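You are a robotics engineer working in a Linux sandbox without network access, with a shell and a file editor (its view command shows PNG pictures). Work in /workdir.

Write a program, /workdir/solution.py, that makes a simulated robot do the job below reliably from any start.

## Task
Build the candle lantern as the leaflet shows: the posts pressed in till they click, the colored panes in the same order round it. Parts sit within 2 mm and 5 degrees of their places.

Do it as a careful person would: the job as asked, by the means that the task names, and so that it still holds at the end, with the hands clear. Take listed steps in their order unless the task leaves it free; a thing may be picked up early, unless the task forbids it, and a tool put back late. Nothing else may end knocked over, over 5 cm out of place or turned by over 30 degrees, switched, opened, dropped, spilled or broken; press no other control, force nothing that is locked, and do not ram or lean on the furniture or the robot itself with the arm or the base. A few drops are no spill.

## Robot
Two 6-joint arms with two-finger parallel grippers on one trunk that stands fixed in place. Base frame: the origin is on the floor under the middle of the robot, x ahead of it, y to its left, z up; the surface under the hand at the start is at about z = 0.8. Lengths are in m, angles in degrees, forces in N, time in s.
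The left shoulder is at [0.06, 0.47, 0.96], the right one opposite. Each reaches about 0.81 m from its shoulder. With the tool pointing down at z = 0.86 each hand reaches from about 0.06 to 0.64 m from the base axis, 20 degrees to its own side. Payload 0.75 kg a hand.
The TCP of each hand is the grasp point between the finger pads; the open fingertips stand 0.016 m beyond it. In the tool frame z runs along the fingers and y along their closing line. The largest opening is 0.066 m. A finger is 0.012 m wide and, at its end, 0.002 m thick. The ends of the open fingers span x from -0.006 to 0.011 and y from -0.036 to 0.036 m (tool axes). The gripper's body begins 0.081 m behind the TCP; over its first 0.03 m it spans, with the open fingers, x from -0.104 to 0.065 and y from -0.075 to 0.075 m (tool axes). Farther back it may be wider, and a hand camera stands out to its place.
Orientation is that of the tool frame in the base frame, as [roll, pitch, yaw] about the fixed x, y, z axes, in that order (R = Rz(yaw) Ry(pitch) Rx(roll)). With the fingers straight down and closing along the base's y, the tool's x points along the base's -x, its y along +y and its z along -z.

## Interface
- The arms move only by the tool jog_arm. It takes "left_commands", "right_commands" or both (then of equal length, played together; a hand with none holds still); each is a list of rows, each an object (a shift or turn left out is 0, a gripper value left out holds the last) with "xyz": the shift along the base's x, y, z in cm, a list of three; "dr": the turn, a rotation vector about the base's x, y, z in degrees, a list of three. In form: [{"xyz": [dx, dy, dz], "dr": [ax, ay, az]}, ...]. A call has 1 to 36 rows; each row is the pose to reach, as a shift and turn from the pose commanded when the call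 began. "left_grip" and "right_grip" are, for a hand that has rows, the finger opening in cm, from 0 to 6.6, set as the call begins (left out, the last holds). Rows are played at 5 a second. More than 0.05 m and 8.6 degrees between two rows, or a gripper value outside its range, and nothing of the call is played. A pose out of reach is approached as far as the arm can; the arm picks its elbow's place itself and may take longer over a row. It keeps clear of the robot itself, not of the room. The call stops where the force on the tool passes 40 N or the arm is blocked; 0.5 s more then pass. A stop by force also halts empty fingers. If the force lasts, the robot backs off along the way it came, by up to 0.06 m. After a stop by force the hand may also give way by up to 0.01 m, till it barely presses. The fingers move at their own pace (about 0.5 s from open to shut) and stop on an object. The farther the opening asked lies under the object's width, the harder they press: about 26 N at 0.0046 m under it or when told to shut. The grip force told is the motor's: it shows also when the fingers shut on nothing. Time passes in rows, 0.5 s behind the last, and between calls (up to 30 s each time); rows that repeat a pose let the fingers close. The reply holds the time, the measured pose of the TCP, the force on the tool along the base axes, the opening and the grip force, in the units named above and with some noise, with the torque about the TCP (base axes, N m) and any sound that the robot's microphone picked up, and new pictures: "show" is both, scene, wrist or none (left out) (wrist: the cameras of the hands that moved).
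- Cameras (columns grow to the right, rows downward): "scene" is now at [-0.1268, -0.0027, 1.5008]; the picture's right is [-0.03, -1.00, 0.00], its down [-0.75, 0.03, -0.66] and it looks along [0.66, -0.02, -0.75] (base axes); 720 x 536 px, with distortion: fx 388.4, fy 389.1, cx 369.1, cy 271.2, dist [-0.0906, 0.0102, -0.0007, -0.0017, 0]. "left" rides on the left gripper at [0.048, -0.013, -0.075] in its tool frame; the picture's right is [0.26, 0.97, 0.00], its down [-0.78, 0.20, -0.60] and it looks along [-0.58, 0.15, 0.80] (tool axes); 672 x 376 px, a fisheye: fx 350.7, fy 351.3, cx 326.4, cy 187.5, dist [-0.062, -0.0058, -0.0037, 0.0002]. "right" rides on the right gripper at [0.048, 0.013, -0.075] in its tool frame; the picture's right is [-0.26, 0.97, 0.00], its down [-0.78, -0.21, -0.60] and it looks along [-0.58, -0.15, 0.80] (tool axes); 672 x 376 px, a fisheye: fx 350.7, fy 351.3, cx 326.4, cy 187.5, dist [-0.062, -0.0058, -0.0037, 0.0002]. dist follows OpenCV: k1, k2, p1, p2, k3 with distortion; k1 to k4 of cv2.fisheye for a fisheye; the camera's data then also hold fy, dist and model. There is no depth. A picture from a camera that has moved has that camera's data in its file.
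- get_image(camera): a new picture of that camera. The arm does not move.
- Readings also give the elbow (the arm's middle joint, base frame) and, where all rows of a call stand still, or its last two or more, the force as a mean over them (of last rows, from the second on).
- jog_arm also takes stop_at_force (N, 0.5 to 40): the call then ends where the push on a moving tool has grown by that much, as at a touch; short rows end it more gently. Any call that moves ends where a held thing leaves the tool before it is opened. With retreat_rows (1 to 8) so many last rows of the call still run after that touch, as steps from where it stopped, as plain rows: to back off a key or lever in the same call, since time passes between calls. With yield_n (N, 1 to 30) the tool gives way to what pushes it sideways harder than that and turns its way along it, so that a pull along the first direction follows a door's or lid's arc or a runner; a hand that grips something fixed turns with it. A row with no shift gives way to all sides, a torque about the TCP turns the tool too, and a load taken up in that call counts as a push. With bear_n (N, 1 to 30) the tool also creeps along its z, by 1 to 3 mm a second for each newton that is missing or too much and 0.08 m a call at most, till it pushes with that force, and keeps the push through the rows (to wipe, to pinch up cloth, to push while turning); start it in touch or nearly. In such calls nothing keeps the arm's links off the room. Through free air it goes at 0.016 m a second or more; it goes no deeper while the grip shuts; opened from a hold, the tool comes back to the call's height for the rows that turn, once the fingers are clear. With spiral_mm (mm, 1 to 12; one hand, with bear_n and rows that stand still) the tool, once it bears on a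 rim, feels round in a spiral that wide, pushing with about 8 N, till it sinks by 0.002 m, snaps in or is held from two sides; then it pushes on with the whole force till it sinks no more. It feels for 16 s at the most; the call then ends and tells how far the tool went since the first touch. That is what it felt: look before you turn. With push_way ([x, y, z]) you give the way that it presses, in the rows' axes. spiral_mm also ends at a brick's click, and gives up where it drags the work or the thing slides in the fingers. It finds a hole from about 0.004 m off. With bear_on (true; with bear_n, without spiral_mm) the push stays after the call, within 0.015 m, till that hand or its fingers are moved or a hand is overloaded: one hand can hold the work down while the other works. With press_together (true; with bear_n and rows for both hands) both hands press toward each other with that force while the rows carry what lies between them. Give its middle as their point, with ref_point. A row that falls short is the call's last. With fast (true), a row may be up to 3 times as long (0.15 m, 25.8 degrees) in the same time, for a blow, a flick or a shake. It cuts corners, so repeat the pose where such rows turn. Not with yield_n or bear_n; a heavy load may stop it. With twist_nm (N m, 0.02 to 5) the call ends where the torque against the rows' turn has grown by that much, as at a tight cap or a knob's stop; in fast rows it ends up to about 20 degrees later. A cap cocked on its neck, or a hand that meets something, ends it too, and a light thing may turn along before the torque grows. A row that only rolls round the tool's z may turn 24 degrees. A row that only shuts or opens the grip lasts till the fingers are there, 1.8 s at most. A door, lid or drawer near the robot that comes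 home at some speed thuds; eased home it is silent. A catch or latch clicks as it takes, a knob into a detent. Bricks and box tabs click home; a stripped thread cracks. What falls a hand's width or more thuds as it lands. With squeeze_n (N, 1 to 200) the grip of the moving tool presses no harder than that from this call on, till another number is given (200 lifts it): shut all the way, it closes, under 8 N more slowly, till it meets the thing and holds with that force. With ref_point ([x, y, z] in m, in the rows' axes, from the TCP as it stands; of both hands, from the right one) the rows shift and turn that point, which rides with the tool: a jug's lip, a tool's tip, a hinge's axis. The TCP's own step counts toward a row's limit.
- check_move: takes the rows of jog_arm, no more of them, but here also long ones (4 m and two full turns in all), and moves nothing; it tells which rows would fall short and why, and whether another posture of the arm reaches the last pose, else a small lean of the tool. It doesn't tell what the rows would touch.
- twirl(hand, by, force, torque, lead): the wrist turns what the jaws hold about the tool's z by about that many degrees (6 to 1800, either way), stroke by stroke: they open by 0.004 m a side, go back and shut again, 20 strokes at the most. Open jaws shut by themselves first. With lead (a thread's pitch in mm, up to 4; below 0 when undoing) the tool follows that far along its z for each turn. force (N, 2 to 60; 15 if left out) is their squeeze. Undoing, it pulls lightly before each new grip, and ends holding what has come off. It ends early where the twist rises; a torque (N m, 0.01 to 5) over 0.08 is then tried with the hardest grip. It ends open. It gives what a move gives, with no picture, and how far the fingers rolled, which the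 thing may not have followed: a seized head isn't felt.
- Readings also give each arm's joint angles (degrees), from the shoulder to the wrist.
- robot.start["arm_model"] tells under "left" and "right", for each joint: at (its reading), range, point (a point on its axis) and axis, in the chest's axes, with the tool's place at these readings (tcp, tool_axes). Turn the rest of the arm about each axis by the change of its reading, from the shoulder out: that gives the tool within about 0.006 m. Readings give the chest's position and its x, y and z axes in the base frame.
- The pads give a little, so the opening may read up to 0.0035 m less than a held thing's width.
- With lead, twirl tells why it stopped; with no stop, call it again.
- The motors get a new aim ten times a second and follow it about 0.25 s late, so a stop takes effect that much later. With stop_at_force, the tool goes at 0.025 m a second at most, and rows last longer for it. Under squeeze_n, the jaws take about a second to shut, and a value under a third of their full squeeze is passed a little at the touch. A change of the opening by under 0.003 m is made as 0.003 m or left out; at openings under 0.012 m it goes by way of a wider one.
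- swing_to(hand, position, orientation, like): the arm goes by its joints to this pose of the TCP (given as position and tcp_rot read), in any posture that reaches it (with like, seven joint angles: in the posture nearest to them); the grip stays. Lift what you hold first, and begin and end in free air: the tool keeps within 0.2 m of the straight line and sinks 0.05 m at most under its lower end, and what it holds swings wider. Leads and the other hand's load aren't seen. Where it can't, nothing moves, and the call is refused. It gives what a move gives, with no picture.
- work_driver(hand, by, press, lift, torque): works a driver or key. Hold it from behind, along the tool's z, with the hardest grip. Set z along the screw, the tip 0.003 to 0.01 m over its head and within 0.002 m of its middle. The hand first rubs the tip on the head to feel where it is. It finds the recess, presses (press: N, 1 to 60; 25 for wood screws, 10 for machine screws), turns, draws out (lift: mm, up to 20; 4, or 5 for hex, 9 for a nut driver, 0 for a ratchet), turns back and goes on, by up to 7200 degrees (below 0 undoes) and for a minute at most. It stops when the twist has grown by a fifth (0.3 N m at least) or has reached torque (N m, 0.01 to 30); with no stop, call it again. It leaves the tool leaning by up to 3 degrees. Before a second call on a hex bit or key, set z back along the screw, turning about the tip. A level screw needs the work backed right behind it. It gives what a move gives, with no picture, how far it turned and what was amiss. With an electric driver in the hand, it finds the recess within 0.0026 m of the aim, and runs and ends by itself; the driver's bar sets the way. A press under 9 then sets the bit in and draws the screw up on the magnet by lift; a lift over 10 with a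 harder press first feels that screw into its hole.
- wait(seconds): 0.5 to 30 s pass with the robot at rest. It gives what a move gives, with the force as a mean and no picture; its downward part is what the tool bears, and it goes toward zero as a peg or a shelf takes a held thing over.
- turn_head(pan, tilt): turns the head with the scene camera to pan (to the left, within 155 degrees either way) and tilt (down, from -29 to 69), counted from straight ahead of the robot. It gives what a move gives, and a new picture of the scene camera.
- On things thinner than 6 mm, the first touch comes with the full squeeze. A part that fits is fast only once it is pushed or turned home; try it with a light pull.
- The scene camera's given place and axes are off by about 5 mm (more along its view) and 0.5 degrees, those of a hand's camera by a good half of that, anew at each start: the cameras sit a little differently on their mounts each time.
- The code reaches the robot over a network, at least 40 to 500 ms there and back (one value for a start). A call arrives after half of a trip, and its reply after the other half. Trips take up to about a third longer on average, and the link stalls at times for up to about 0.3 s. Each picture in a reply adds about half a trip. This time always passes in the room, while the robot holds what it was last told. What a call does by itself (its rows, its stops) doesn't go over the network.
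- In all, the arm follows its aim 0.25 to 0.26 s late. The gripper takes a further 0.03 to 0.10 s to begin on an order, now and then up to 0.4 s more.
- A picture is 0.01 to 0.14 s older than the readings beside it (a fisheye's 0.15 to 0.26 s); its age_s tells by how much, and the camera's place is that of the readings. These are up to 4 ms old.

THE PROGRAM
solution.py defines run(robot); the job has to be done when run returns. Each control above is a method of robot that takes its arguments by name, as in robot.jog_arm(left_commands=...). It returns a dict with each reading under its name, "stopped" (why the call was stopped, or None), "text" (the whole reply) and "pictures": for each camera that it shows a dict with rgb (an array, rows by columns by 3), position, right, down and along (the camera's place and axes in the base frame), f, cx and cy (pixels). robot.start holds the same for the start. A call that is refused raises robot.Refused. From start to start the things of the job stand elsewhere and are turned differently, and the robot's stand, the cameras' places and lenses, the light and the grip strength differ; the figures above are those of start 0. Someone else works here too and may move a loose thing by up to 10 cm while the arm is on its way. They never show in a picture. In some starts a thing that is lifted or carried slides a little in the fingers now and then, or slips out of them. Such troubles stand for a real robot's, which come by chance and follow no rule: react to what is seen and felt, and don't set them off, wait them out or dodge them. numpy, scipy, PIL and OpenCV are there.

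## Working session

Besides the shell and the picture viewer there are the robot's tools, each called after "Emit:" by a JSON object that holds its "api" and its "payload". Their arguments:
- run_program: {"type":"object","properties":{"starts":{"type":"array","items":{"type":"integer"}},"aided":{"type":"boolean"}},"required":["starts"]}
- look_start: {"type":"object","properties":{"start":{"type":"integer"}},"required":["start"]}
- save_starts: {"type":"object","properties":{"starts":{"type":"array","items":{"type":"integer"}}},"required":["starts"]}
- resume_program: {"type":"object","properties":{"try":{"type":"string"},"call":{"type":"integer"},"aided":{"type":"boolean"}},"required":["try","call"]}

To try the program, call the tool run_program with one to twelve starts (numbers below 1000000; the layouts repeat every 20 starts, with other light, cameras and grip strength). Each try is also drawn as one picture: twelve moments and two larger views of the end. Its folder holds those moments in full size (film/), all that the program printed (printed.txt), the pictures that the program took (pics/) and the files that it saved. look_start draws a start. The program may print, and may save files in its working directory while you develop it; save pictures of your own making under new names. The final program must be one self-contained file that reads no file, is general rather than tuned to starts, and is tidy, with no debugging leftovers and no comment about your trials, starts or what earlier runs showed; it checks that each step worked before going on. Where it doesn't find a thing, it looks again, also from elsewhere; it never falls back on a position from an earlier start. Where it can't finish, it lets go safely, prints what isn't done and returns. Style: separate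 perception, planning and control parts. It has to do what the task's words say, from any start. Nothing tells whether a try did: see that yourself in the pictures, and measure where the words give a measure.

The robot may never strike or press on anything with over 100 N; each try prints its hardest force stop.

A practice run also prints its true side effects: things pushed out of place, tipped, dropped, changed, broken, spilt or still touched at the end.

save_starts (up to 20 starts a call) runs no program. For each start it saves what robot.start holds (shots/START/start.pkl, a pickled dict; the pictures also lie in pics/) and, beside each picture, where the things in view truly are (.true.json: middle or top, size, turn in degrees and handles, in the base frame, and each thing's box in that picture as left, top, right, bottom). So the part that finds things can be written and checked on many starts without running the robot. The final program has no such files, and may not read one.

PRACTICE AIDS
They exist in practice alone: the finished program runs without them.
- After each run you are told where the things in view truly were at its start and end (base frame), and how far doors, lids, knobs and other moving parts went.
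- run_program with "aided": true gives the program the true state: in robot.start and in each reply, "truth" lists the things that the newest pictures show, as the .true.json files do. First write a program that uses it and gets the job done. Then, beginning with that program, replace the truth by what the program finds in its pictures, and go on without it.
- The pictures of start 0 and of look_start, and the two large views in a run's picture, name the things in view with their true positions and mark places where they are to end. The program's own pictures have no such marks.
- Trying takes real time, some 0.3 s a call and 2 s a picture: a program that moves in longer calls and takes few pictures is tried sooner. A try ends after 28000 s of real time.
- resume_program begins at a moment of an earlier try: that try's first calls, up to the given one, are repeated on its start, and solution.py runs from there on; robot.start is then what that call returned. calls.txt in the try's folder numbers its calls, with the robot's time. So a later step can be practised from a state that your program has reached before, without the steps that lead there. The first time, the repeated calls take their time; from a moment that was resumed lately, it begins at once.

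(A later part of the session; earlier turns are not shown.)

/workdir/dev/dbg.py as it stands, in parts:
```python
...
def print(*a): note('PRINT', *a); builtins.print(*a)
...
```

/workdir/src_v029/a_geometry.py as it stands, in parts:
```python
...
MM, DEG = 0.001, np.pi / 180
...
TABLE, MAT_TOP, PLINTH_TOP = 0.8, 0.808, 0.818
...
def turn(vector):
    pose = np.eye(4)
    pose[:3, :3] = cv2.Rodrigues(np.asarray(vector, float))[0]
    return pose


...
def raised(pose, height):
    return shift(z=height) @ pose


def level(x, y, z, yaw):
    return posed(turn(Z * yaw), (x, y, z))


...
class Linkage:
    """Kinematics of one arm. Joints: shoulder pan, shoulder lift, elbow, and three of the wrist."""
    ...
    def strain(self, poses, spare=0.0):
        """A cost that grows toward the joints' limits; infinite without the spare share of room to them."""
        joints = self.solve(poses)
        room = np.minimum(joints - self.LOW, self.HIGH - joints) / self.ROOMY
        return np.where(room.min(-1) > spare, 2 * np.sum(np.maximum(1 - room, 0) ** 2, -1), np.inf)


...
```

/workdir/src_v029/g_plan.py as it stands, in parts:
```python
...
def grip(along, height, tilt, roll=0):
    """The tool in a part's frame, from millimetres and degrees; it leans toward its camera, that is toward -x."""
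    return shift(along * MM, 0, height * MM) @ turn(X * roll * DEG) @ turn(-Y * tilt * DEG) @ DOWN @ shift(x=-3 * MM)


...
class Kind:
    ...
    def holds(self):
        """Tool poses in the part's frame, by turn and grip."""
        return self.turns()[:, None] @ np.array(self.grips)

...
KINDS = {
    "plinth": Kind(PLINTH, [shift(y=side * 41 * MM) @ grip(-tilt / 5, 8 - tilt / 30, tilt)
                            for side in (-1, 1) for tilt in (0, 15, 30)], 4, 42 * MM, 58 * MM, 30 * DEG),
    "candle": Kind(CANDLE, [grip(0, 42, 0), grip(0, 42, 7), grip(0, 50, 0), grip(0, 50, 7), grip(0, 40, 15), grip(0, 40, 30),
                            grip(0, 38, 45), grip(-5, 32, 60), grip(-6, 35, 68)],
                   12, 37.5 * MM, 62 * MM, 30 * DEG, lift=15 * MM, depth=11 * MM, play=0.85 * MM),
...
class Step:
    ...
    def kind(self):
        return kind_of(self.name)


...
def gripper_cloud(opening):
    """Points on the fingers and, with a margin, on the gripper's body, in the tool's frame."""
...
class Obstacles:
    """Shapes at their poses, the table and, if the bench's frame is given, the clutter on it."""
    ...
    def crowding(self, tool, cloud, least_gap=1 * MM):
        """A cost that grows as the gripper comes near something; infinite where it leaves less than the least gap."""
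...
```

Emit:
{"api": "run_program", "payload": {"starts": [100,101,102,103,104,105,106,107,108,109,110,111], "aided": false}}

```text
start 100: the program ran to its end; ended at 883 s after 394 calls; force stops 0; side effects: none; picture: runs/029_start100/film.png
truly, at the start (base frame, m): lantern plinth middle [0.378, 0.016, 0.809], turned 165.0 degrees; votive candle middle [0.39, 0.34, 0.832], turned 149.0 degrees; blue pane middle [0.342, -0.324, 0.857], turned -91.0 degrees; pink pane middle [0.442, -0.325, 0.857], turned -91.0 degrees; yellow pane middle [0.292, -0.323, 0.857], turned -91.0 degrees; green pane middle [0.392, -0.325, 0.857], turned -91.0 degrees; lantern top middle [0.332, -0.189, 0.836], turned -172.0 degrees; grooved post middle [0.44, 0.415, 0.87], turned -92.0 degrees; grooved post middle [0.438, 0.345, 0.87], turned -92.0 degrees; grooved post middle [0.436, 0.275, 0.87], turned -92.0 degrees; grooved post middle [0.434, 0.205, 0.87], turned -92.0 degrees; pane board middle [0.368, -0.259, 0.81], turned -91.0 degrees; self-inking stamp middle [0.55, 0.17, 0.835], turned -90.0 degrees; post board middle [0.382, 0.311, 0.81], turned -92.0 degrees; open ink pad middle [0.555, 0.06, 0.807], turned -90.0 degrees; leaflet middle [0.604, -0.247, 0.933], turned -89.0 degrees
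truly, at the end (base frame, m): lantern plinth middle [0.341, -0.014, 0.809], turned -165.0 degrees; blue pane middle [0.328, 0.032, 0.867], turned 15.0 degrees; pink pane middle [0.294, -0.027, 0.867], turned 105.0 degrees; yellow pane middle [0.387, -0.001, 0.867], turned 105.0 degrees; green pane middle [0.353, -0.06, 0.867], turned -165.0 degrees; lantern top middle [0.34, -0.014, 0.947], turned -165.0 degrees; grooved post middle [0.399, -0.048, 0.869], turned 105.0 degrees; grooved post middle [0.307, -0.073, 0.869], turned 15.0 degrees; grooved post middle [0.374, 0.045, 0.869], turned 15.0 degrees; grooved post middle [0.282, 0.02, 0.869], turned 15.0 degrees; gift tag middle [0.58, 0.565, 0.8], turned -84.0 degrees; card blank middle [0.57, 0.705, 0.8], turned -94.0 degrees; gift tag middle [0.57, 0.485, 0.8], turned -95.0 degrees; post board middle [0.381, 0.311, 0.81], turned -91.0 degrees; paper creaser middle [0.574, 0.415, 0.803], turned -86.0 degrees; pane board middle [0.365, -0.26, 0.81], turned -91.0 degrees
The lantern is built.

start 101: the program ran to its end; ended at 1001 s after 502 calls; force stops 0; side effects: none; picture: runs/029_start101/film.png
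truly, at the start (base frame, m): lantern plinth middle [0.459, 0.122, 0.809], turned 3.0 degrees; votive candle middle [0.468, 0.259, 0.828], turned -130.0 degrees; blue pane middle [0.416, -0.214, 0.857], turned -89.0 degrees; pink pane middle [0.516, -0.212, 0.857], turned -89.0 degrees; yellow pane middle [0.366, -0.215, 0.857], turned -89.0 degrees; green pane middle [0.466, -0.213, 0.857], turned -89.0 degrees; lantern top middle [0.426, -0.046, 0.836], turned -163.0 degrees; grooved post middle [0.467, 0.541, 0.87], turned -87.0 degrees; grooved post middle [0.471, 0.471, 0.87], turned -87.0 degrees; grooved post middle [0.475, 0.401, 0.87], turned -87.0 degrees; grooved post middle [0.479, 0.331, 0.87], turned -87.0 degrees; pane board middle [0.44, -0.148, 0.81], turned -89.0 degrees; post board middle [0.418, 0.433, 0.81], turned -87.0 degrees; self-inking stamp middle [0.6, 0.27, 0.835], turned -90.0 degrees; leaflet middle [0.658, -0.14, 0.933], turned -90.0 degrees; rubber stamp middle [0.6, 0.35, 0.834], turned -90.0 degrees
truly, at the end (base frame, m): lantern plinth middle [0.4, 0.101, 0.809], turned 97.0 degrees; blue pane middle [0.407, 0.053, 0.867], turned 7.0 degrees; pink pane middle [0.448, 0.106, 0.867], turned -83.0 degrees; yellow pane middle [0.353, 0.094, 0.867], turned -83.0 degrees; green pane middle [0.395, 0.149, 0.867], turned 7.0 degrees; lantern top middle [0.4, 0.1, 0.947], turned -173.0 degrees; grooved post middle [0.442, 0.154, 0.869], turned 5.0 degrees; grooved post middle [0.347, 0.142, 0.869], turned 98.0 degrees; grooved post middle [0.359, 0.047, 0.869], turned 97.0 degrees; post board middle [0.418, 0.433, 0.81], turned -87.0 degrees; gift tag middle [0.62, 0.585, 0.8], turned -95.0 degrees; paper creaser middle [0.624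, 0.515, 0.803], turned -86.0 degrees; rubber stamp middle [0.6, 0.43, 0.834], turned -90.0 degrees; gift tag middle [0.63, 0.665, 0.8], turned -84.0 degrees
truly, parts that move: calculator two key slides from 0 (shut) to 2 (open) mm: -0 at the start, -0 to -0 on the way, -0 at the end; calculator zero key slides from 0 (shut) to 2 (open) mm: -0 at the start, -0 to -0 on the way, -0 at the end; calculator equals key slides from 0 (shut) to 2 (open) mm: -0 at the start, -0 to -0 on the way, -0 at the end
The lantern is built.

start 102: the program ran to its end; ended at 1265 s after 498 calls; force stops 0; side effects: none; picture: runs/029_start102/film.png
truly, at the start (base frame, m): lantern plinth middle [0.344, 0.0, 0.809], turned -109.0 degrees; votive candle middle [0.478, 0.086, 0.829], turned -142.0 degrees; blue pane middle [0.338, -0.388, 0.857], turned -95.0 degrees; pink pane middle [0.437, -0.396, 0.857], turned -95.0 degrees; yellow pane middle [0.288, -0.384, 0.857], turned -95.0 degrees; green pane middle [0.387, -0.392, 0.857], turned -95.0 degrees; lantern top middle [0.374, -0.243, 0.836], turned -95.0 degrees; grooved post middle [0.435, 0.365, 0.87], turned -90.0 degrees; grooved post middle [0.435, 0.295, 0.87], turned -90.0 degrees; grooved post middle [0.435, 0.225, 0.87], turned -90.0 degrees; grooved post middle [0.435, 0.155, 0.87], turned -90.0 degrees; pane board middle [0.368, -0.325, 0.81], turned -95.0 degrees; post board middle [0.38, 0.26, 0.81], turned -90.0 degrees; self-inking stamp middle [0.55, 0.12, 0.835], turned -90.0 degrees; open ink pad middle [0.555, 0.01, 0.807], turned -90.0 degrees; leaflet middle [0.608, -0.29, 0.933], turned -90.0 degrees
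truly, at the end (base frame, m): lantern plinth middle [0.33, -0.053, 0.809], turned -96.0 degrees; blue pane middle [0.282, -0.047, 0.867], turned 84.0 degrees; pink pane middle [0.324, -0.1, 0.867], turned -6.0 degrees; yellow pane middle [0.335, -0.005, 0.867], turned -6.0 degrees; green pane middle [0.377, -0.058, 0.867], turned -97.0 degrees; lantern top middle [0.33, -0.053, 0.947], turned -96.0 degrees; grooved post middle [0.372, -0.106, 0.869], turned 174.0 degrees; grooved post middle [0.277, -0.095, 0.869], turned 84.0 degrees; grooved post middle [0.383, -0.01, 0.869], turned -6.0 degrees; grooved post middle [0.288, 0.0, 0.869], turned 82.0 degrees; pane board middle [0.366, -0.325, 0.81], turned -95.0 degrees; card blank middle [0.57, 0.655, 0.8], turned -94.0 degrees; gift tag middle [0.58, 0.515, 0.8], turned -84.0 degrees; gift tag middle [0.57, 0.435, 0.8], turned -95.0 degrees; post board middle [0.38, 0.261, 0.81], turned -90.0 degrees
truly, parts that move: calculator equals key slides from 0 (shut) to 2 (open) mm: -0 at the start, -0 to -0 on the way, -0 at the end; calculator plus key slides from 0 (shut) to 2 (open) mm: -0 at the start, -0 to -0 on the way, -0 at the end
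The lantern is built.

start 103: the program ran to its end; ended at 1001 s after 483 calls; force stops 0; side effects: none; picture: runs/029_start103/film.png
truly, at the start (base frame, m): lantern plinth middle [0.369, 0.091, 0.809], turned -1.0 degrees; votive candle middle [0.38, 0.504, 0.832], turned -63.0 degrees; blue pane middle [0.35, -0.294, 0.857], turned -93.0 degrees; pink pane middle [0.449, -0.3, 0.857], turned -93.0 degrees; yellow pane middle [0.3, -0.292, 0.857], turned -93.0 degrees; green pane middle [0.399, -0.297, 0.857], turned -93.0 degrees; lantern top middle [0.336, -0.107, 0.836], turned 99.0 degrees; grooved post middle [0.429, 0.454, 0.87], turned -88.0 degrees; grooved post middle [0.432, 0.384, 0.87], turned -88.0 degrees; grooved post middle [0.435, 0.314, 0.87], turned -88.0 degrees; grooved post middle [0.437, 0.245, 0.87], turned -88.0 degrees; pane board middle [0.378, -0.231, 0.81], turned -93.0 degrees; leaflet middle [0.608, -0.19, 0.933], turned -90.0 degrees; post board middle [0.378, 0.347, 0.81], turned -88.0 degrees; self-inking stamp middle [0.55, 0.22, 0.835], turned -90.0 degrees; open ink pad middle [0.555, 0.11, 0.807], turned -90.0 degrees
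truly, at the end (base frame, m): lantern plinth middle [0.344, 0.038, 0.809], turned 14.0 degrees; blue pane middle [0.297, 0.026, 0.867], turned 105.0 degrees; pink pane middle [0.356, -0.008, 0.867], turned -166.0 degrees; yellow pane middle [0.332, 0.085, 0.867], turned 15.0 degrees; green pane middle [0.39, 0.051, 0.867], turned -76.0 degrees; lantern top middle [0.343, 0.037, 0.947], turned 104.0 degrees; grooved post middle [0.309, -0.02, 0.869], turned -75.0 degrees; grooved post middle [0.285, 0.073, 0.869], turned -76.0 degrees; grooved post middle [0.402, 0.004, 0.869], turned 104.0 degrees; grooved post middle [0.378, 0.097, 0.869], turned -75.0 degrees; post board middle [0.378, 0.347, 0.81], turned -88.0 degrees; gift tag middle [0.57, 0.535, 0.8], turned -95.0 degrees; gift tag middle [0.58, 0.615, 0.8], turned -84.0 degrees; paper creaser middle [0.574, 0.465, 0.803], turned -86.0 degrees; card blank middle [0.57, 0.755, 0.8], turned -94.0 degrees; rubber stamp middle [0.55, 0.38, 0.834], turned -90.0 degrees
The lantern is built.

start 104: the program ran to its end; ended at 951 s after 476 calls; force stops 0; side effects: none; picture: runs/029_start104/film.png
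truly, at the start (base frame, m): lantern plinth middle [0.345, 0.08, 0.809], turned -114.0 degrees; votive candle middle [0.369, 0.306, 0.832], turned -104.0 degrees; blue pane middle [0.357, -0.27, 0.857], turned -89.0 degrees; pink pane middle [0.457, -0.269, 0.857], turned -89.0 degrees; yellow pane middle [0.307, -0.271, 0.857], turned -89.0 degrees; green pane middle [0.407, -0.269, 0.857], turned -89.0 degrees; lantern top middle [0.323, -0.105, 0.836], turned 135.0 degrees; grooved post middle [0.427, 0.495, 0.87], turned -91.0 degrees; grooved post middle [0.425, 0.425, 0.87], turned -91.0 degrees; grooved post middle [0.424, 0.355, 0.87], turned -91.0 degrees; grooved post middle [0.422, 0.285, 0.87], turned -91.0 degrees; pane board middle [0.381, -0.205, 0.81], turned -89.0 degrees; self-inking stamp middle [0.55, 0.22, 0.835], turned -90.0 degrees; post board middle [0.369, 0.391, 0.81], turned -91.0 degrees; open ink pad middle [0.555, 0.11, 0.807], turned -90.0 degrees; rubber stamp middle [0.55, 0.3, 0.834], turned -90.0 degrees
truly, at the end (base frame, m): lantern plinth middle [0.393, 0.045, 0.809], turned -77.0 degrees; blue pane middle [0.404, -0.002, 0.867], turned -167.0 degrees; pink pane middle [0.439, 0.056, 0.867], turned 103.0 degrees; yellow pane middle [0.346, 0.035, 0.867], turned 103.0 degrees; green pane middle [0.383, 0.092, 0.867], turned -167.0 degrees; lantern top middle [0.393, 0.045, 0.947], turned -167.0 degrees; grooved post middle [0.45, 0.009, 0.869], turned 14.0 degrees; grooved post middle [0.357, -0.012, 0.869], turned 14.0 degrees; grooved post middle [0.429, 0.103, 0.869], turned 13.0 degrees; grooved post middle [0.335, 0.081, 0.869], turned 13.0 degrees; post board middle [0.368, 0.392, 0.81], turned -91.0 degrees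; gift tag middle [0.57, 0.535, 0.8], turned -95.0 degrees; gift tag middle [0.58, 0.615, 0.8], turned -84.0 degrees; paper creaser middle [0.574, 0.465, 0.803], turned -86.0 degrees; card blank middle [0.57, 0.755, 0.8], turned -94.0 degrees; rubber stamp middle [0.55, 0.38, 0.834], turned -90.0 degrees
The lantern is built.

start 105: the program ran to its end; ended at 930 s after 409 calls; force stops 0; side effects: none; picture: runs/029_start105/film.png
truly, at the start (base frame, m): lantern plinth middle [0.325, 0.028, 0.809], turned 176.0 degrees; votive candle middle [0.291, 0.442, 0.832], turned -27.0 degrees; blue pane middle [0.338, -0.339, 0.857], turned -95.0 degrees; pink pane middle [0.437, -0.348, 0.857], turned -95.0 degrees; yellow pane middle [0.288, -0.334, 0.857], turned -95.0 degrees; green pane middle [0.387, -0.343, 0.857], turned -95.0 degrees; lantern top middle [0.398, -0.142, 0.836], turned 87.0 degrees; grooved post middle [0.411, 0.45, 0.87], turned -89.0 degrees; grooved post middle [0.412, 0.38, 0.87], turned -89.0 degrees; grooved post middle [0.412, 0.31, 0.87], turned -89.0 degrees; grooved post middle [0.413, 0.24, 0.87], turned -89.0 degrees; pane board middle [0.369, -0.276, 0.81], turned -95.0 degrees; self-inking stamp middle [0.55, 0.17, 0.835], turned -90.0 degrees; post board middle [0.357, 0.344, 0.81], turned -89.0 degrees; open ink pad middle [0.555, 0.06, 0.807], turned -90.0 degrees; rubber stamp middle [0.55, 0.25, 0.834], turned -90.0 degrees
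truly, at the end (base frame, m): lantern plinth middle [0.327, -0.004, 0.809], turned -169.0 degrees; blue pane middle [0.279, -0.014, 0.867], turned 101.0 degrees; pink pane middle [0.336, -0.051, 0.867], turned 11.0 degrees; yellow pane middle [0.317, 0.044, 0.867], turned 11.0 degrees; green pane middle [0.374, 0.006, 0.867], turned -79.0 degrees; lantern top middle [0.326, -0.004, 0.947], turned 101.0 degrees; grooved post middle [0.289, -0.06, 0.869], turned -78.0 degrees; grooved post middle [0.27, 0.034, 0.869], turned -79.0 degrees; grooved post middle [0.383, -0.041, 0.869], turned 101.0 degrees; grooved post middle [0.364, 0.053, 0.869], turned -79.0 degrees; post board middle [0.357, 0.345, 0.81], turned -89.0 degrees; gift tag middle [0.58, 0.565, 0.8], turned -84.0 degrees; card blank middle [0.57, 0.705, 0.8], turned -94.0 degrees; gift tag middle [0.57, 0.485, 0.8], turned -95.0 degrees; pane board middle [0.366, -0.276, 0.81], turned -96.0 degrees; paper creaser middle [0.574, 0.415, 0.803], turned -86.0 degrees
The lantern is built.

start 106: the program ran to its end; ended at 1236 s after 670 calls; force stops 0; side effects: none; picture: runs/029_start106/film.png
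truly, at the start (base frame, m): lantern plinth middle [0.465, -0.051, 0.809], turned -168.0 degrees; votive candle middle [0.413, 0.131, 0.832], turned -179.0 degrees; blue pane middle [0.452, -0.414, 0.857], turned -93.0 degrees; pink pane middle [0.552, -0.42, 0.857], turned -93.0 degrees; yellow pane middle [0.402, -0.411, 0.857], turned -93.0 degrees; green pane middle [0.502, -0.417, 0.857], turned -93.0 degrees; lantern top middle [0.506, -0.252, 0.836], turned -64.0 degrees; grooved post middle [0.539, 0.339, 0.87], turned -90.0 degrees; grooved post middle [0.539, 0.269, 0.87], turned -90.0 degrees; grooved post middle [0.539, 0.199, 0.87], turned -90.0 degrees; grooved post middle [0.539, 0.129, 0.87], turned -90.0 degrees; pane board middle [0.481, -0.35, 0.81], turned -93.0 degrees; card blank middle [0.67, 0.605, 0.8], turned -94.0 degrees; leaflet middle [0.708, -0.34, 0.933], turned -90.0 degrees; booklet middle [0.69, 0.765, 0.801], turned -87.0 degrees; gift tag middle [0.68, 0.465, 0.8], turned -84.0 degrees
truly, at the end (base frame, m): lantern plinth middle [0.439, -0.105, 0.809], turned 3.0 degrees; blue pane middle [0.435, -0.058, 0.867], turned -177.0 degrees; pink pane middle [0.39, -0.108, 0.867], turned -87.0 degrees; yellow pane middle [0.486, -0.102, 0.867], turned -87.0 degrees; green pane middle [0.442, -0.153, 0.867], turned -177.0 degrees; lantern top middle [0.438, -0.106, 0.947], turned -177.0 degrees; grooved post middle [0.388, -0.06, 0.869], turned 93.0 degrees; grooved post middle [0.484, -0.054, 0.869], turned 93.0 degrees; grooved post middle [0.393, -0.156, 0.869], turned 3.0 degrees; grooved post middle [0.489, -0.15, 0.869], turned 3.0 degrees; pane board middle [0.48, -0.35, 0.81], turned -93.0 degrees
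truly, parts that move: calculator three key slides from 0 (shut) to 2 (open) mm: -0 at the start, -0 to -0 on the way, -0 at the end; calculator times key slides from 0 (shut) to 2 (open) mm: -0 at the start, -0 to -0 on the way, -0 at the end
The lantern is built.

start 107: the program ran to its end; ended at 975 s after 467 calls; force stops 0; side effects: none; picture: runs/029_start107/film.png
truly, at the start (base frame, m): lantern plinth middle [0.455, -0.069, 0.809], turned 14.0 degrees; votive candle middle [0.396, 0.137, 0.832], turned 32.0 degrees; blue pane middle [0.448, -0.445, 0.857], turned -88.0 degrees; pink pane middle [0.548, -0.441, 0.857], turned -88.0 degrees; yellow pane middle [0.398, -0.446, 0.857], turned -88.0 degrees; green pane middle [0.498, -0.443, 0.857], turned -88.0 degrees; lantern top middle [0.468, -0.297, 0.836], turned -88.0 degrees; grooved post middle [0.538, 0.328, 0.87], turned -91.0 degrees; grooved post middle [0.537, 0.258, 0.87], turned -91.0 degrees; grooved post middle [0.537, 0.188, 0.87], turned -91.0 degrees; grooved post middle [0.536, 0.118, 0.87], turned -91.0 degrees; pane board middle [0.471, -0.379, 0.81], turned -88.0 degrees; card blank middle [0.67, 0.605, 0.8], turned -94.0 degrees; booklet middle [0.69, 0.765, 0.801], turned -87.0 degrees; gift tag middle [0.68, 0.465, 0.8], turned -84.0 degrees
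truly, at the end (base frame, m): lantern plinth middle [0.434, -0.134, 0.809], turned 179.0 degrees; blue pane middle [0.433, -0.182, 0.867], turned 179.0 degrees; pink pane middle [0.482, -0.134, 0.867], turned -91.0 degrees; yellow pane middle [0.386, -0.133, 0.867], turned 89.0 degrees; green pane middle [0.435, -0.085, 0.867], turned 179.0 degrees; lantern top middle [0.434, -0.135, 0.947], turned -1.0 degrees; grooved post middle [0.387, -0.085, 0.869], turned -91.0 degrees; grooved post middle [0.483, -0.087, 0.869], turned -91.0 degrees; grooved post middle [0.385, -0.181, 0.869], turned -1.0 degrees; grooved post middle [0.481, -0.183, 0.869], turned -1.0 degrees; pane board middle [0.47, -0.379, 0.81], turned -88.0 degrees
truly, parts that move: calculator one key slides from 0 (shut) to 2 (open) mm: -0 at the start, -0 to -0 on the way, -0 at the end
The lantern is built.

start 108: the program ran to its end; ended at 928 s after 453 calls; force stops 0; side effects: none; picture: runs/029_start108/film.png
truly, at the start (base frame, m): lantern plinth middle [0.382, 0.095, 0.809], turned 109.0 degrees; votive candle middle [0.313, 0.435, 0.832], turned -24.0 degrees; blue pane middle [0.338, -0.247, 0.857], turned -92.0 degrees; pink pane middle [0.438, -0.25, 0.857], turned -92.0 degrees; yellow pane middle [0.288, -0.245, 0.857], turned -92.0 degrees; green pane middle [0.388, -0.248, 0.857], turned -92.0 degrees; lantern top middle [0.369, -0.101, 0.836], turned -92.0 degrees; grooved post middle [0.431, 0.534, 0.87], turned -93.0 degrees; grooved post middle [0.428, 0.464, 0.87], turned -93.0 degrees; grooved post middle [0.425, 0.394, 0.87], turned -93.0 degrees; grooved post middle [0.421, 0.324, 0.87], turned -93.0 degrees; pane board middle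 [0.366, -0.183, 0.81], turned -92.0 degrees; self-inking stamp middle [0.55, 0.27, 0.835], turned -90.0 degrees; open ink pad middle [0.555, 0.16, 0.807], turned -90.0 degrees; leaflet middle [0.596, -0.143, 0.933], turned -91.0 degrees; rubber stamp middle [0.55, 0.35, 0.834], turned -90.0 degrees
truly, at the end (base frame, m): lantern plinth middle [0.347, 0.075, 0.809], turned 107.0 degrees; blue pane middle [0.362, 0.029, 0.867], turned -163.0 degrees; pink pane middle [0.392, 0.089, 0.867], turned 107.0 degrees; yellow pane middle [0.301, 0.061, 0.867], turned -73.0 degrees; green pane middle [0.333, 0.121, 0.867], turned -162.0 degrees; lantern top middle [0.347, 0.074, 0.947], turned -163.0 degrees; grooved post middle [0.316, 0.014, 0.869], turned -72.0 degrees; grooved post middle [0.287, 0.106, 0.869], turned -72.0 degrees; grooved post middle [0.407, 0.043, 0.869], turned 107.0 degrees; grooved post middle [0.379, 0.135, 0.869], turned -72.0 degrees; post board middle [0.37, 0.432, 0.81], turned -93.0 degrees; gift tag middle [0.57, 0.585, 0.8], turned -95.0 degrees; paper creaser middle [0.574, 0.515, 0.803], turned -86.0 degrees; rubber stamp middle [0.55, 0.43, 0.834], turned -90.0 degrees; gift tag middle [0.58, 0.665, 0.8], turned -84.0 degrees; card blank middle [0.57, 0.805, 0.8], turned -94.0 degrees
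The lantern is built.

start 109: the program ran to its end; ended at 1187 s after 538 calls; force stops 0; side effects: none; picture: runs/029_start109/film.png
truly, at the start (base frame, m): lantern plinth middle [0.412, -0.011, 0.809], turned 107.0 degrees; votive candle middle [0.448, 0.425, 0.829], turned 81.0 degrees; blue pane middle [0.389, -0.425, 0.857], turned -90.0 degrees; pink pane middle [0.489, -0.425, 0.857], turned -90.0 degrees; yellow pane middle [0.339, -0.425, 0.857], turned -90.0 degrees; green pane middle [0.439, -0.425, 0.857], turned -90.0 degrees; lantern top middle [0.443, -0.221, 0.836], turned 167.0 degrees; grooved post middle [0.469, 0.356, 0.87], turned -88.0 degrees; grooved post middle [0.472, 0.286, 0.87], turned -88.0 degrees; grooved post middle [0.474, 0.216, 0.87], turned -88.0 degrees; grooved post middle [0.477, 0.146, 0.87], turned -88.0 degrees; pane board middle [0.414, -0.36, 0.81], turned -90.0 degrees; post board middle [0.418, 0.249, 0.81], turned -88.0 degrees; leaflet middle [0.658, -0.29, 0.933], turned -90.0 degrees; self-inking stamp middle [0.6, 0.12, 0.835], turned -90.0 degrees; open ink pad middle [0.605, 0.01, 0.807], turned -90.0 degrees
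truly, at the end (base frame, m): lantern plinth middle [0.372, -0.066, 0.809], turned 94.0 degrees; blue pane middle [0.37, -0.018, 0.867], turned -176.0 degrees; pink pane middle [0.325, -0.069, 0.867], turned -86.0 degrees; yellow pane middle [0.42, -0.063, 0.867], turned 94.0 degrees; green pane middle [0.376, -0.114, 0.867], turned -176.0 degrees; lantern top middle [0.372, -0.066, 0.947], turned 4.0 degrees; grooved post middle [0.321, -0.021, 0.869], turned -176.0 degrees; grooved post middle [0.417, -0.015, 0.869], turned -176.0 degrees; grooved post middle [0.328, -0.117, 0.869], turned 94.0 degrees; grooved post middle [0.423, -0.111, 0.869], turned -176.0 degrees; pane board middle [0.412, -0.36, 0.81], turned -90.0 degrees; card blank middle [0.62, 0.655, 0.8], turned -94.0 degrees; gift tag middle [0.63, 0.515, 0.8], turned -84.0 degrees
truly, parts that move: calculator plus key slides from 0 (shut) to 2 (open) mm: -0 at the start, -0 to -0 on the way, -0 at the end; calculator times key slides from 0 (shut) to 2 (open) mm: -0 at the start, -0 to -0 on the way, -0 at the end
While fitting the candle: the left arm was stopped: stopped in row 5 (left hand): the held thing left the tool; the commanded pose is now the measured one.
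The lantern is built.

start 110: the program ran to its end; ended at 1065 s after 482 calls; force stops 0; side effects: none; picture: runs/029_start110/film.png
truly, at the start (base frame, m): lantern plinth middle [0.491, 0.028, 0.809], turned 167.0 degrees; votive candle middle [0.645, 0.41, 0.831], turned -149.0 degrees; blue pane middle [0.506, -0.367, 0.857], turned -92.0 degrees; pink pane middle [0.606, -0.371, 0.857], turned -92.0 degrees; yellow pane middle [0.456, -0.365, 0.857], turned -92.0 degrees; green pane middle [0.556, -0.369, 0.857], turned -92.0 degrees; lantern top middle [0.526, -0.169, 0.836], turned -104.0 degrees; grooved post middle [0.585, 0.415, 0.87], turned -90.0 degrees; grooved post middle [0.585, 0.345, 0.87], turned -90.0 degrees; grooved post middle [0.585, 0.275, 0.87], turned -90.0 degrees; grooved post middle [0.585, 0.205, 0.87], turned -90.0 degrees; card blank middle [0.72, 0.705, 0.8], turned -94.0 degrees; booklet middle [0.74, 0.865, 0.801], turned -87.0 degrees; gift tag middle [0.73, 0.565, 0.8], turned -84.0 degrees
truly, at the end (base frame, m): lantern plinth middle [0.492, -0.025, 0.809], turned 175.0 degrees; blue pane middle [0.488, -0.073, 0.867], turned -5.0 degrees; pink pane middle [0.54, -0.029, 0.867], turned -94.0 degrees; yellow pane middle [0.445, -0.021, 0.867], turned -95.0 degrees; green pane middle [0.496, 0.023, 0.867], turned -5.0 degrees; lantern top middle [0.493, -0.026, 0.947], turned 175.0 degrees; grooved post middle [0.536, -0.077, 0.869], turned -95.0 degrees; grooved post middle [0.44, -0.069, 0.869], turned -5.0 degrees; grooved post middle [0.544, 0.019, 0.869], turned -96.0 degrees; grooved post middle [0.449, 0.027, 0.869], turned -6.0 degrees
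truly, parts that move: calculator two key slides from 0 (shut) to 2 (open) mm: -0 at the start, -0 to -0 on the way, -0 at the end; calculator zero key slides from 0 (shut) to 2 (open) mm: -0 at the start, -0 to -0 on the way, -0 at the end
The lantern is built.

start 111: the program ran to its end; ended at 967 s after 440 calls; force stops 0; side effects: none; picture: runs/029_start111/film.png
truly, at the start (base frame, m): lantern plinth middle [0.355, -0.042, 0.809], turned -101.0 degrees; votive candle middle [0.314, 0.208, 0.832], turned 125.0 degrees; blue pane middle [0.353, -0.391, 0.857], turned -93.0 degrees; pink pane middle [0.453, -0.397, 0.857], turned -93.0 degrees; yellow pane middle [0.303, -0.388, 0.857], turned -93.0 degrees; green pane middle [0.403, -0.394, 0.857], turned -93.0 degrees; lantern top middle [0.306, -0.25, 0.836], turned 93.0 degrees; grooved post middle [0.435, 0.326, 0.87], turned -90.0 degrees; grooved post middle [0.435, 0.256, 0.87], turned -90.0 degrees; grooved post middle [0.435, 0.186, 0.87], turned -90.0 degrees; grooved post middle [0.434, 0.116, 0.87], turned -90.0 degrees; post board middle [0.38, 0.222, 0.81], turned -90.0 degrees; self-inking stamp middle [0.55, 0.12, 0.835], turned -90.0 degrees; open ink pad middle [0.555, 0.01, 0.807], turned -90.0 degrees; rubber stamp middle [0.55, 0.2, 0.834], turned -90.0 degrees; pane board middle [0.382, -0.328, 0.81], turned -93.0 degrees
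truly, at the end (base frame, m): lantern plinth middle [0.335, -0.08, 0.809], turned -92.0 degrees; blue pane middle [0.288, -0.077, 0.867], turned 88.0 degrees; pink pane middle [0.334, -0.128, 0.867], turned -2.0 degrees; yellow pane middle [0.338, -0.032, 0.867], turned -2.0 degrees; green pane middle [0.383, -0.082, 0.867], turned -93.0 degrees; lantern top middle [0.336, -0.08, 0.947], turned -92.0 degrees; grooved post middle [0.289, -0.03, 0.869], turned 178.0 degrees; grooved post middle [0.385, -0.034, 0.869], turned 178.0 degrees; grooved post middle [0.286, -0.126, 0.869], turned 87.0 degrees; grooved post middle [0.381, -0.13, 0.869], turned 88.0 degrees; card blank middle [0.57, 0.655, 0.8], turned -94.0 degrees; pane board middle [0.379, -0.328, 0.81], turned -94.0 degrees; gift tag middle [0.58, 0.515, 0.8], turned -84.0 degrees; gift tag middle [0.57, 0.435, 0.8], turned -95.0 degrees; paper creaser middle [0.574, 0.365, 0.803], turned -86.0 degrees
truly, parts that move: calculator equals key slides from 0 (shut) to 2 (open) mm: -0 at the start, -0 to -0 on the way, -0 at the end; calculator plus key slides from 0 (shut) to 2 (open) mm: -0 at the start, -0 to -0 on the way, -0 at the end
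The lantern is built.
```

View /workdir/runs/029_start109/film.png

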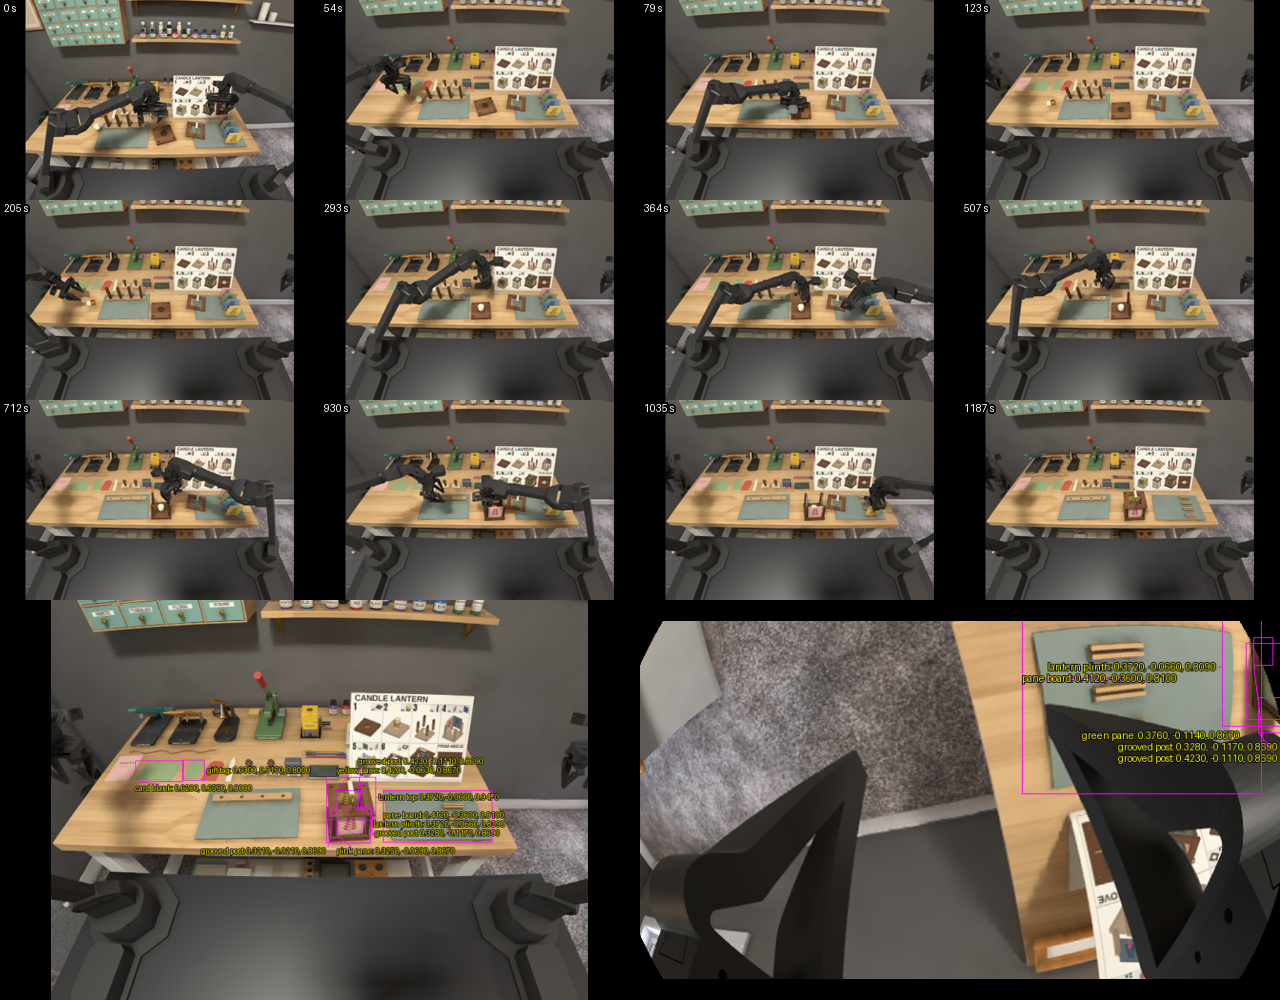

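```bash
cd /workdir && ls runs/029_start109 runs/029_start109/pics | head -40; cat runs/029_start109/printed.txt; sed -n 1,70p runs/029_start109/calls.txt | cut -c1-200
```

```text
runs/029_start109:
calls.txt
film
film.png
pics
printed.txt
solution.py

runs/029_start109/pics:
000_left.json
000_left.png
000_right.json
000_right.png
000_scene.json
000_scene.png
007_scene.json
007_scene.png
010_left.json
010_left.png
013_left.json
013_left.png
016_left.json
016_left.png
019_left.json
019_left.png
022_left.json
022_left.png
024_left.json
024_left.png
038_left.json
038_left.png
041_left.json
041_left.png
043_left.json
043_left.png
048_left.json
048_left.png
056_scene.json
056_scene.png
060_left.json
While fitting the candle: the left arm was stopped: stopped in row 5 (left hand): the held thing left the tool; the commanded pose is now the measured one.
The lantern is built.
1 6.1 s jog_arm
2 6.9 s swing_to
3 14.6 s jog_arm
4 15.4 s swing_to
5 16.7 s turn_head
6 42.0 s jog_arm
7 42.1 s get_image
8 47.5 s jog_arm
9 47.7 s get_image
10 54.1 s jog_arm
11 54.2 s get_image
12 59.5 s jog_arm
13 59.6 s get_image
14 68.9 s jog_arm
15 69.0 s get_image
16 71.3 s jog_arm
17 71.4 s get_image
18 74.3 s jog_arm
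19 75.9 s jog_arm
20 77.9 s jog_arm
21 79.3 s jog_arm
22 80.4 s jog_arm
23 82.0 s jog_arm
24 83.9 s jog_arm
25 85.7 s jog_arm
26 92.1 s jog_arm
27 92.3 s get_image
28 103.3 s jog_arm
29 103.4 s get_image
30 106.0 s jog_arm
31 106.2 s get_image
32 109.7 s jog_arm
33 111.3 s jog_arm
34 113.2 s jog_arm
35 113.3 s get_image
36 116.8 s jog_arm
37 118.4 s jog_arm
38 119.2 s swing_to
39 123.1 s jog_arm
40 123.9 s swing_to
41 125.0 s turn_head
42 150.0 s jog_arm
43 150.8 s jog_arm
44 150.9 s get_image
45 155.6 s jog_arm
46 155.7 s get_image
47 160.0 s jog_arm
48 160.1 s get_image
49 164.5 s jog_arm
50 164.6 s get_image
51 170.4 s jog_arm
52 170.5 s get_image
53 177.3 s jog_arm
54 177.4 s get_image
55 186.7 s jog_arm
56 189.1 s jog_arm
57 189.2 s get_image
58 193.9 s jog_arm
59 194.0 s get_image
60 205.2 s jog_arm
61 207.2 s jog_arm
62 207.6 s get_image
63 210.1 s jog_arm
64 210.2 s get_image
65 213.2 s jog_arm
66 214.8 s jog_arm
67 216.7 s jog_arm
68 216.8 s get_image
69 226.1 s jog_arm
70 229.1 s jog_arm
```

```bash
cd /workdir && cat dev/lib.py dev/mock.py tmp/sf.py; ls runs | tail -30 | tr '\n' ' '
```

```text
import glob,pickle,json,sys,time
from scipy.optimize import least_squares
exec(''.join(open(f).read() for f in sorted(glob.glob('/workdir/src/[a-y]_*.py'))))
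np.set_printoptions(linewidth=200,suppress=True,precision=2)
def rtool(r,h): return posed(Rotation.from_euler('xyz',r[h+'_tcp_rot'],degrees=True).as_matrix(),r[h+'_position'])
def drawpts(pic,sets,scale=2,gamma=0.7):
    im=cv2.resize((255*(np.clip(pic.rgb[:,:,::-1],0,255)/255.)**gamma).astype(np.uint8),None,fx=scale,fy=scale,interpolation=cv2.INTER_CUBIC)
    for uv,col in sets:
        for u in np.asarray(uv).reshape(-1,2):
            if np.all(np.abs(u)<5000): cv2.circle(im,tuple(np.round(((u+0.5)*scale-0.5)*16).astype(int)),14,col,-1,cv2.LINE_AA,4)
    return im
def sheet(path,ims,cols):
    H=max(i.shape[0] for i in ims);W=max(i.shape[1] for i in ims);M=np.zeros((-(-len(ims)//cols)*H,cols*W,3),np.uint8)
    for k,im in enumerate(ims): r,c=divmod(k,cols); M[r*H:r*H+im.shape[0],c*W:c*W+im.shape[1]]=im
    cv2.imwrite(path,M)
def label(im,t,y=14): cv2.putText(im,t,(4,y),0,0.5,(0,0,255),1); return im
def commands(L,h):
    """per call: (index, list of commanded joints per row, reply)"""
    K=Linkage(h); aim=rtool(L[0][2],h); out=[]
    for i,(n,k,r) in enumerate(L):
        if n=='swing_to' and k['hand']==h: aim=posed(Rotation.from_euler('xyz',k['orientation'],degrees=True).as_matrix(),k['position']); out.append((i,np.array([K.solve(aim)]),r)) if 'like' in k else 0
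        if h+'_commands' in k:
            P=[posed(turn(np.array(c['dr'])*DEG)@aim,aim[:3,3]+np.array(c['xyz'])/100) for c in k[h+'_commands']]; aim=P[-1]
            if r['stopped']: aim=rtool(r,h)
            out.append((i,np.array([K.solve(p) for p in P]),r))
    return out
class _R: pass
def armof(h):
    a=Arm.__new__(Arm); a.linkage=Linkage(h); return a
SHAPES=lambda n: MAT if n in MATS else kind_of(n).shape
def loadpic(path):
    d=json.load(open(path[:-4]+'.json')); d['rgb']=cv2.imread(path)[:,:,::-1]; return d
def lookdata(run,n):
    """belief before look n, the picture, hand, names"""
    hand,names,before=pickle.load(open(f'{run}/bel_{n:03d}.pkl','rb')); mean,cov,blocks,bodies,joints,openings,mounts=pickle.loads(before)
    B=Belief(mounts); B.mean,B.covariance,B.blocks,B.joints,B.openings=mean,cov,blocks,joints,openings
    for k,b in bodies.items(): B.bodies[k]=Body(SHAPES(k),*b)
    L=pickle.load(open(run+'/log.pkl','rb')); k=sum(1 for x in L[:n+1] if x[0]=='get_image' and x[1]['camera']==hand)
    return B,Picture(loadpic(sorted(glob.glob(f'{run}/pics/*_{hand}.png'))[k])),hand,names
def zoom(pic,sets,centre,half,size=600,flip=True):
    s=size/(2*half); x,y=centre
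    M=np.array([[s,0,-(x-half)*s+(s-1)/2*0],[0,s,-(y-half)*s]]); im=cv2.warpAffine((255*(pic.rgb[:,:,::-1]/255.)**.7).astype(np.uint8),M,(size,size),flags=cv2.INTER_CUBIC)
    for uv,col in sets:
        for u in np.asarray(uv).reshape(-1,2):
            if np.all(np.abs(u)<3000): cv2.circle(im,tuple(np.round((M@[*u,1])*16).astype(int).tolist()),18,col,-1,cv2.LINE_AA,4)
    return im[::-1,::-1].copy() if flip else im
import sys,os,pickle,json
os.makedirs('/workdir/tmp/mock',exist_ok=True); os.chdir('/workdir/tmp/mock')
exec(open('/workdir/solution.py').read())
CL=gripper_cloud(.066)
class Mock:
    class Refused(Exception): pass
    def __init__(s,n):
        s.start=pickle.load(open(f'/workdir/shots/{n}/start.pkl','rb')); s.start['truth']=json.load(open(f'/workdir/shots/{n}/pics/000_scene.true.json'))['things']
        s.aim={h:read_pose(s.start,h) for h in HANDS}; s.w={h:.066 for h in HANDS}; s.t=0; s.q={h:Linkage(h).solve(s.aim[h]) for h in HANDS}; s.pics=0
    def reply(s):
        r={'time_s':s.t,'stopped':None,'heard':'snap','truth':[]}
        for h in HANDS:
            T=Linkage(h).tool(s.q[h]); r[h+'_position']=T[:3,3]; r[h+'_tcp_rot']=Rotation.from_matrix(T[:3,:3]).as_euler('xyz',degrees=True); r[h+'_width']=max(s.w[h],.036 if s.w[h]==0 else 0); r[h+'_contact_force']=[0,0,0]
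        return r
    def settle(s,h):
        a=Arm.__new__(Arm); a.linkage=Linkage(h); c=a.linkage.solve(s.aim[h]); c=2*c-a.resting(c)
        if np.any(c<Linkage.LOW-3*DEG) or np.any(c>Linkage.HIGH+3*DEG): print('LIMIT',h,c/DEG)
        s.q[h]=s.q[h]+.05*(c-s.q[h]); s.q[h]=np.clip(s.q[h],c-Arm.BAND,c+Arm.BAND)
    def swing_to(s,hand,position,orientation):
        s.aim[hand]=posed(Rotation.from_euler('xyz',orientation,degrees=True).as_matrix(),position); s.settle(hand); s.t+=1; return s.reply()
    def turn_head(s,pan,tilt): return {**s.reply(),'pictures':s.start['pictures']}
    def jog_arm(s,**k):
        for h in HANDS:
            if h+'_commands' in k:
                a=s.aim[h]; assert 1<=len(k[h+'_commands'])<=36
                for c in k[h+'_commands']:
                    n=posed(turn(np.array(c['dr'])*DEG)@a,a[:3,3]+np.array(c['xyz'])/100); d,g=gap_between(s.aim[h],n); assert d<.05 and g<8.6*DEG; s.aim[h]=n; s.settle(h); s.t+=.2; s.gap=min(getattr(s,'gap',1),GRIPPER.distance(apply(inverse(s.aim[OTHER[h]])@n,CL)))
                if h+'_grip' in k: s.w[h]=k[h+'_grip']/100
        s.t+=.7; return s.reply()
def look(self,*names): self.rig.robot.r.t+=1; self.rig.robot.r.pics+=1; return {n:Sighting(100,1) for n in names}
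Arm.look=look; Builder.feels_held=lambda s,step: True
for n in map(int,sys.argv[1:]):
    if os.path.exists('out.txt'): os.remove('out.txt')
    m=Mock(n); t0=time.process_time(); run(m); o=open('out.txt').read(); builtins.print(n,'cpu %.0f'%(time.process_time()-t0),'pics',m.pics,'handgap %.0f'%(m.gap/MM),'limits',o.count('LIMIT'),o[o.find('Traceback'):] if 'Traceback' in o else o.splitlines()[-1])
exec(open('/workdir/dev/lib.py').read())
def go(run,k,seated,nrack,truth):
    f=sorted(glob.glob(f'/workdir/runs/{run}/pics/*_scene.png'))
    S0=Survey(Picture(loadpic(f[1]))); S0.find('plinth',PLINTH)
    for s in reversed(STEPS): S0.find(s.name,s.kind.shape)
    S=Survey(Picture(loadpic(f[k])),S0)
    S.find('plinth',PLINTH,[(s.name,s.kind.shape,s.seat) for s in STEPS[:seated]])
    for s in reversed(STEPS[5:]): S.find(s.name,s.kind.shape)
    for i in range(nrack): S.find('a post',POST)
    cv2.imwrite(f'/workdir/tmp/w_{run}.png',cv2.resize((255*S.maps['walnut'][400:700,300:1020]).astype(np.uint8),None,fx=2,fy=2))
    P=S.patches([('a post',POST,shift())]); W=S.whereabouts('post'); W.append((.4,[shift(z=10*MM)],W[1][2]))
    for least,att,zone in W:
        keep={c:m.copy() for c,m in S.maps.items()},S.covered.copy()
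        for j in range(2):
            sc,T=S.search(P,att,zone); print(run,len(att),j,'%.2f'%sc,apply(T,Z*.05)/MM,T[:3,2],truth); S.explain(P,T)
        S.maps,S.covered=keep
    return len(f)
print(go('028_start80',2,1,3,(380,157,869)))
print(go('028_start93',2,1,3,(515,114,810)))
print(go('028_start81',-1,4,0,(490,552,816)))
025_start9 026_start66 026_start72 027_start60 027_start61 027_start64 027_start67 027_start68 027_start70 027_start71 027_start73 027_start74 027_start77 027_start78 027_start79 028_start80 028_start81 028_start93 029_start100 029_start101 029_start102 029_start103 029_start104 029_start105 029_start106 029_start107 029_start108 029_start109 029_start110 029_start111 
```

```bash
cd /workdir && cat > tmp/kr.py <<'EOF'
exec(open('/workdir/dev/lib.py').read())
K=Linkage('left'); rnd=np.random.default_rng(0); T=Obstacles([])
def costs(kind,pose,heights=(0,.015),gap=-2*MM,op=None):
    lo,up=(raised(pose,h)@kind.holds() for h in heights); c=np.maximum(K.strain(lo),K.strain(up)); cl=gripper_cloud(op or kind.loose)
    for i in zip(*np.nonzero(np.isfinite(c))): c[i]+=T.crowding(lo[i],cl,gap)
    return c.min(0)
def lying(x,y,yaw,r,z=TABLE,spin=0): return level(x,y,z+r,yaw)@turn(Y*90*DEG)@turn(Z*spin)
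C=KINDS['candle']; P=KINDS['post']
sets={'candle direct':(C,C.grips,.02,1*MM,C.opening),
 'candle rescue':(C,[grip(-4,26,t) for t in (60,75,90,105,120)],.02,-2*MM,.062),
 'post rescue':(P,[grip(-10,65,t) for t in (45,60,75,90,105,120)],.008,-2*MM,None)}
for name,(k,g,r,gap,op) in sets.items():
    k=replace(k,grips=g); R=[]
    for n in range(300):
        x,y,a=rnd.uniform(.3,.66),rnd.uniform(0.05,.6),rnd.uniform(0,2*np.pi)
        R.append(costs(k,lying(x,y,a,r,spin=0 if 'post' in name else rnd.uniform(0,1)),gap=gap,op=op))
    R=np.array(R); print(name,np.isfinite(R).mean(0),'any',np.isfinite(R).any(1).mean())
# set-down study
print('upright post at spots, by tilt 45,60,75,90 (best yaw)')
k=replace(P,grips=[grip(-10,65,t) for t in (45,60,75,90)])
for x in (.31,.36,.42,.48):
  for y in (.15,.3,.45,.55):
    print(x,y,np.min([costs(k,level(x,y,MAT_TOP+.01,a*DEG)) for a in range(0,90,15)],0),end=' | ')
  print()
print('lying candle, direct pick cost by direction of top relative to shoulder direction (0,45,90,135,180,-135,-90,-45)')
for x in (.31,.38,.46):
  for y in (.15,.3,.45):
    h=np.arctan2(.47-y,.06-x); print(x,y,np.array([costs(C,lying(x,y,h+d*DEG,.02,MAT_TOP),gap=MM,op=.062).min() for d in range(0,360,45)]))
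EOF
python3 tmp/kr.py
```

```text
candle direct [0.   0.   0.   0.   0.   0.   0.   0.67 0.75] any 0.75
candle rescue [0.74 0.82 0.83 0.83 0.75] any 0.9533333333333334
post rescue [0.   0.64 0.7  0.75 0.77 0.74] any 0.87
upright post at spots, by tilt 45,60,75,90 (best yaw)
0.31 0.15 [0.   0.   0.   0.01] | 0.31 0.3 [0.   0.11 0.44 0.72] | 0.31 0.45 [0.18 0.51 0.99 1.39] | 0.31 0.55 [0.1  0.39 0.85 1.22] | 
0.36 0.15 [0. 0. 0. 0.] | 0.36 0.3 [0.   0.   0.14 0.4 ] | 0.36 0.45 [0.   0.11 0.46 0.73] | 0.36 0.55 [0.   0.09 0.38 0.59] | 
0.42 0.15 [0. 0. 0. 0.] | 0.42 0.3 [0.   0.   0.   0.01] | 0.42 0.45 [0.   0.   0.06 0.21] | 0.42 0.55 [0.   0.   0.04 0.16] | 
0.48 0.15 [0.   0.   0.   0.01] | 0.48 0.3 [0. 0. 0. 0.] | 0.48 0.45 [0. 0. 0. 0.] | 0.48 0.55 [0. 0. 0. 0.] | 
lying candle, direct pick cost by direction of top relative to shoulder direction (0,45,90,135,180,-135,-90,-45)
0.31 0.15 [0.49 0.   0.   0.   0.   0.   0.   0.  ]
0.31 0.3 [2.31 0.38 0.02 0.   0.   0.   0.02 0.38]
0.31 0.45 [ inf 0.83 0.34 0.   0.   0.   0.34 0.83]
0.38 0.15 [0.34 0.   0.   0.   0.   0.   0.   0.  ]
0.38 0.3 [1.04 0.26 0.   0.   0.   0.   0.   0.26]
0.38 0.45 [1.87 0.34 0.   0.   0.   0.   0.   0.34]
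0.46 0.15 [0.34 0.   0.   0.34  inf 0.34 0.   0.  ]
0.46 0.3 [0.34 0.   0.   0.   0.   0.   0.   0.  ]
0.46 0.45 [0.54 0.01 0.   0.   0.   0.   0.   0.01]
```

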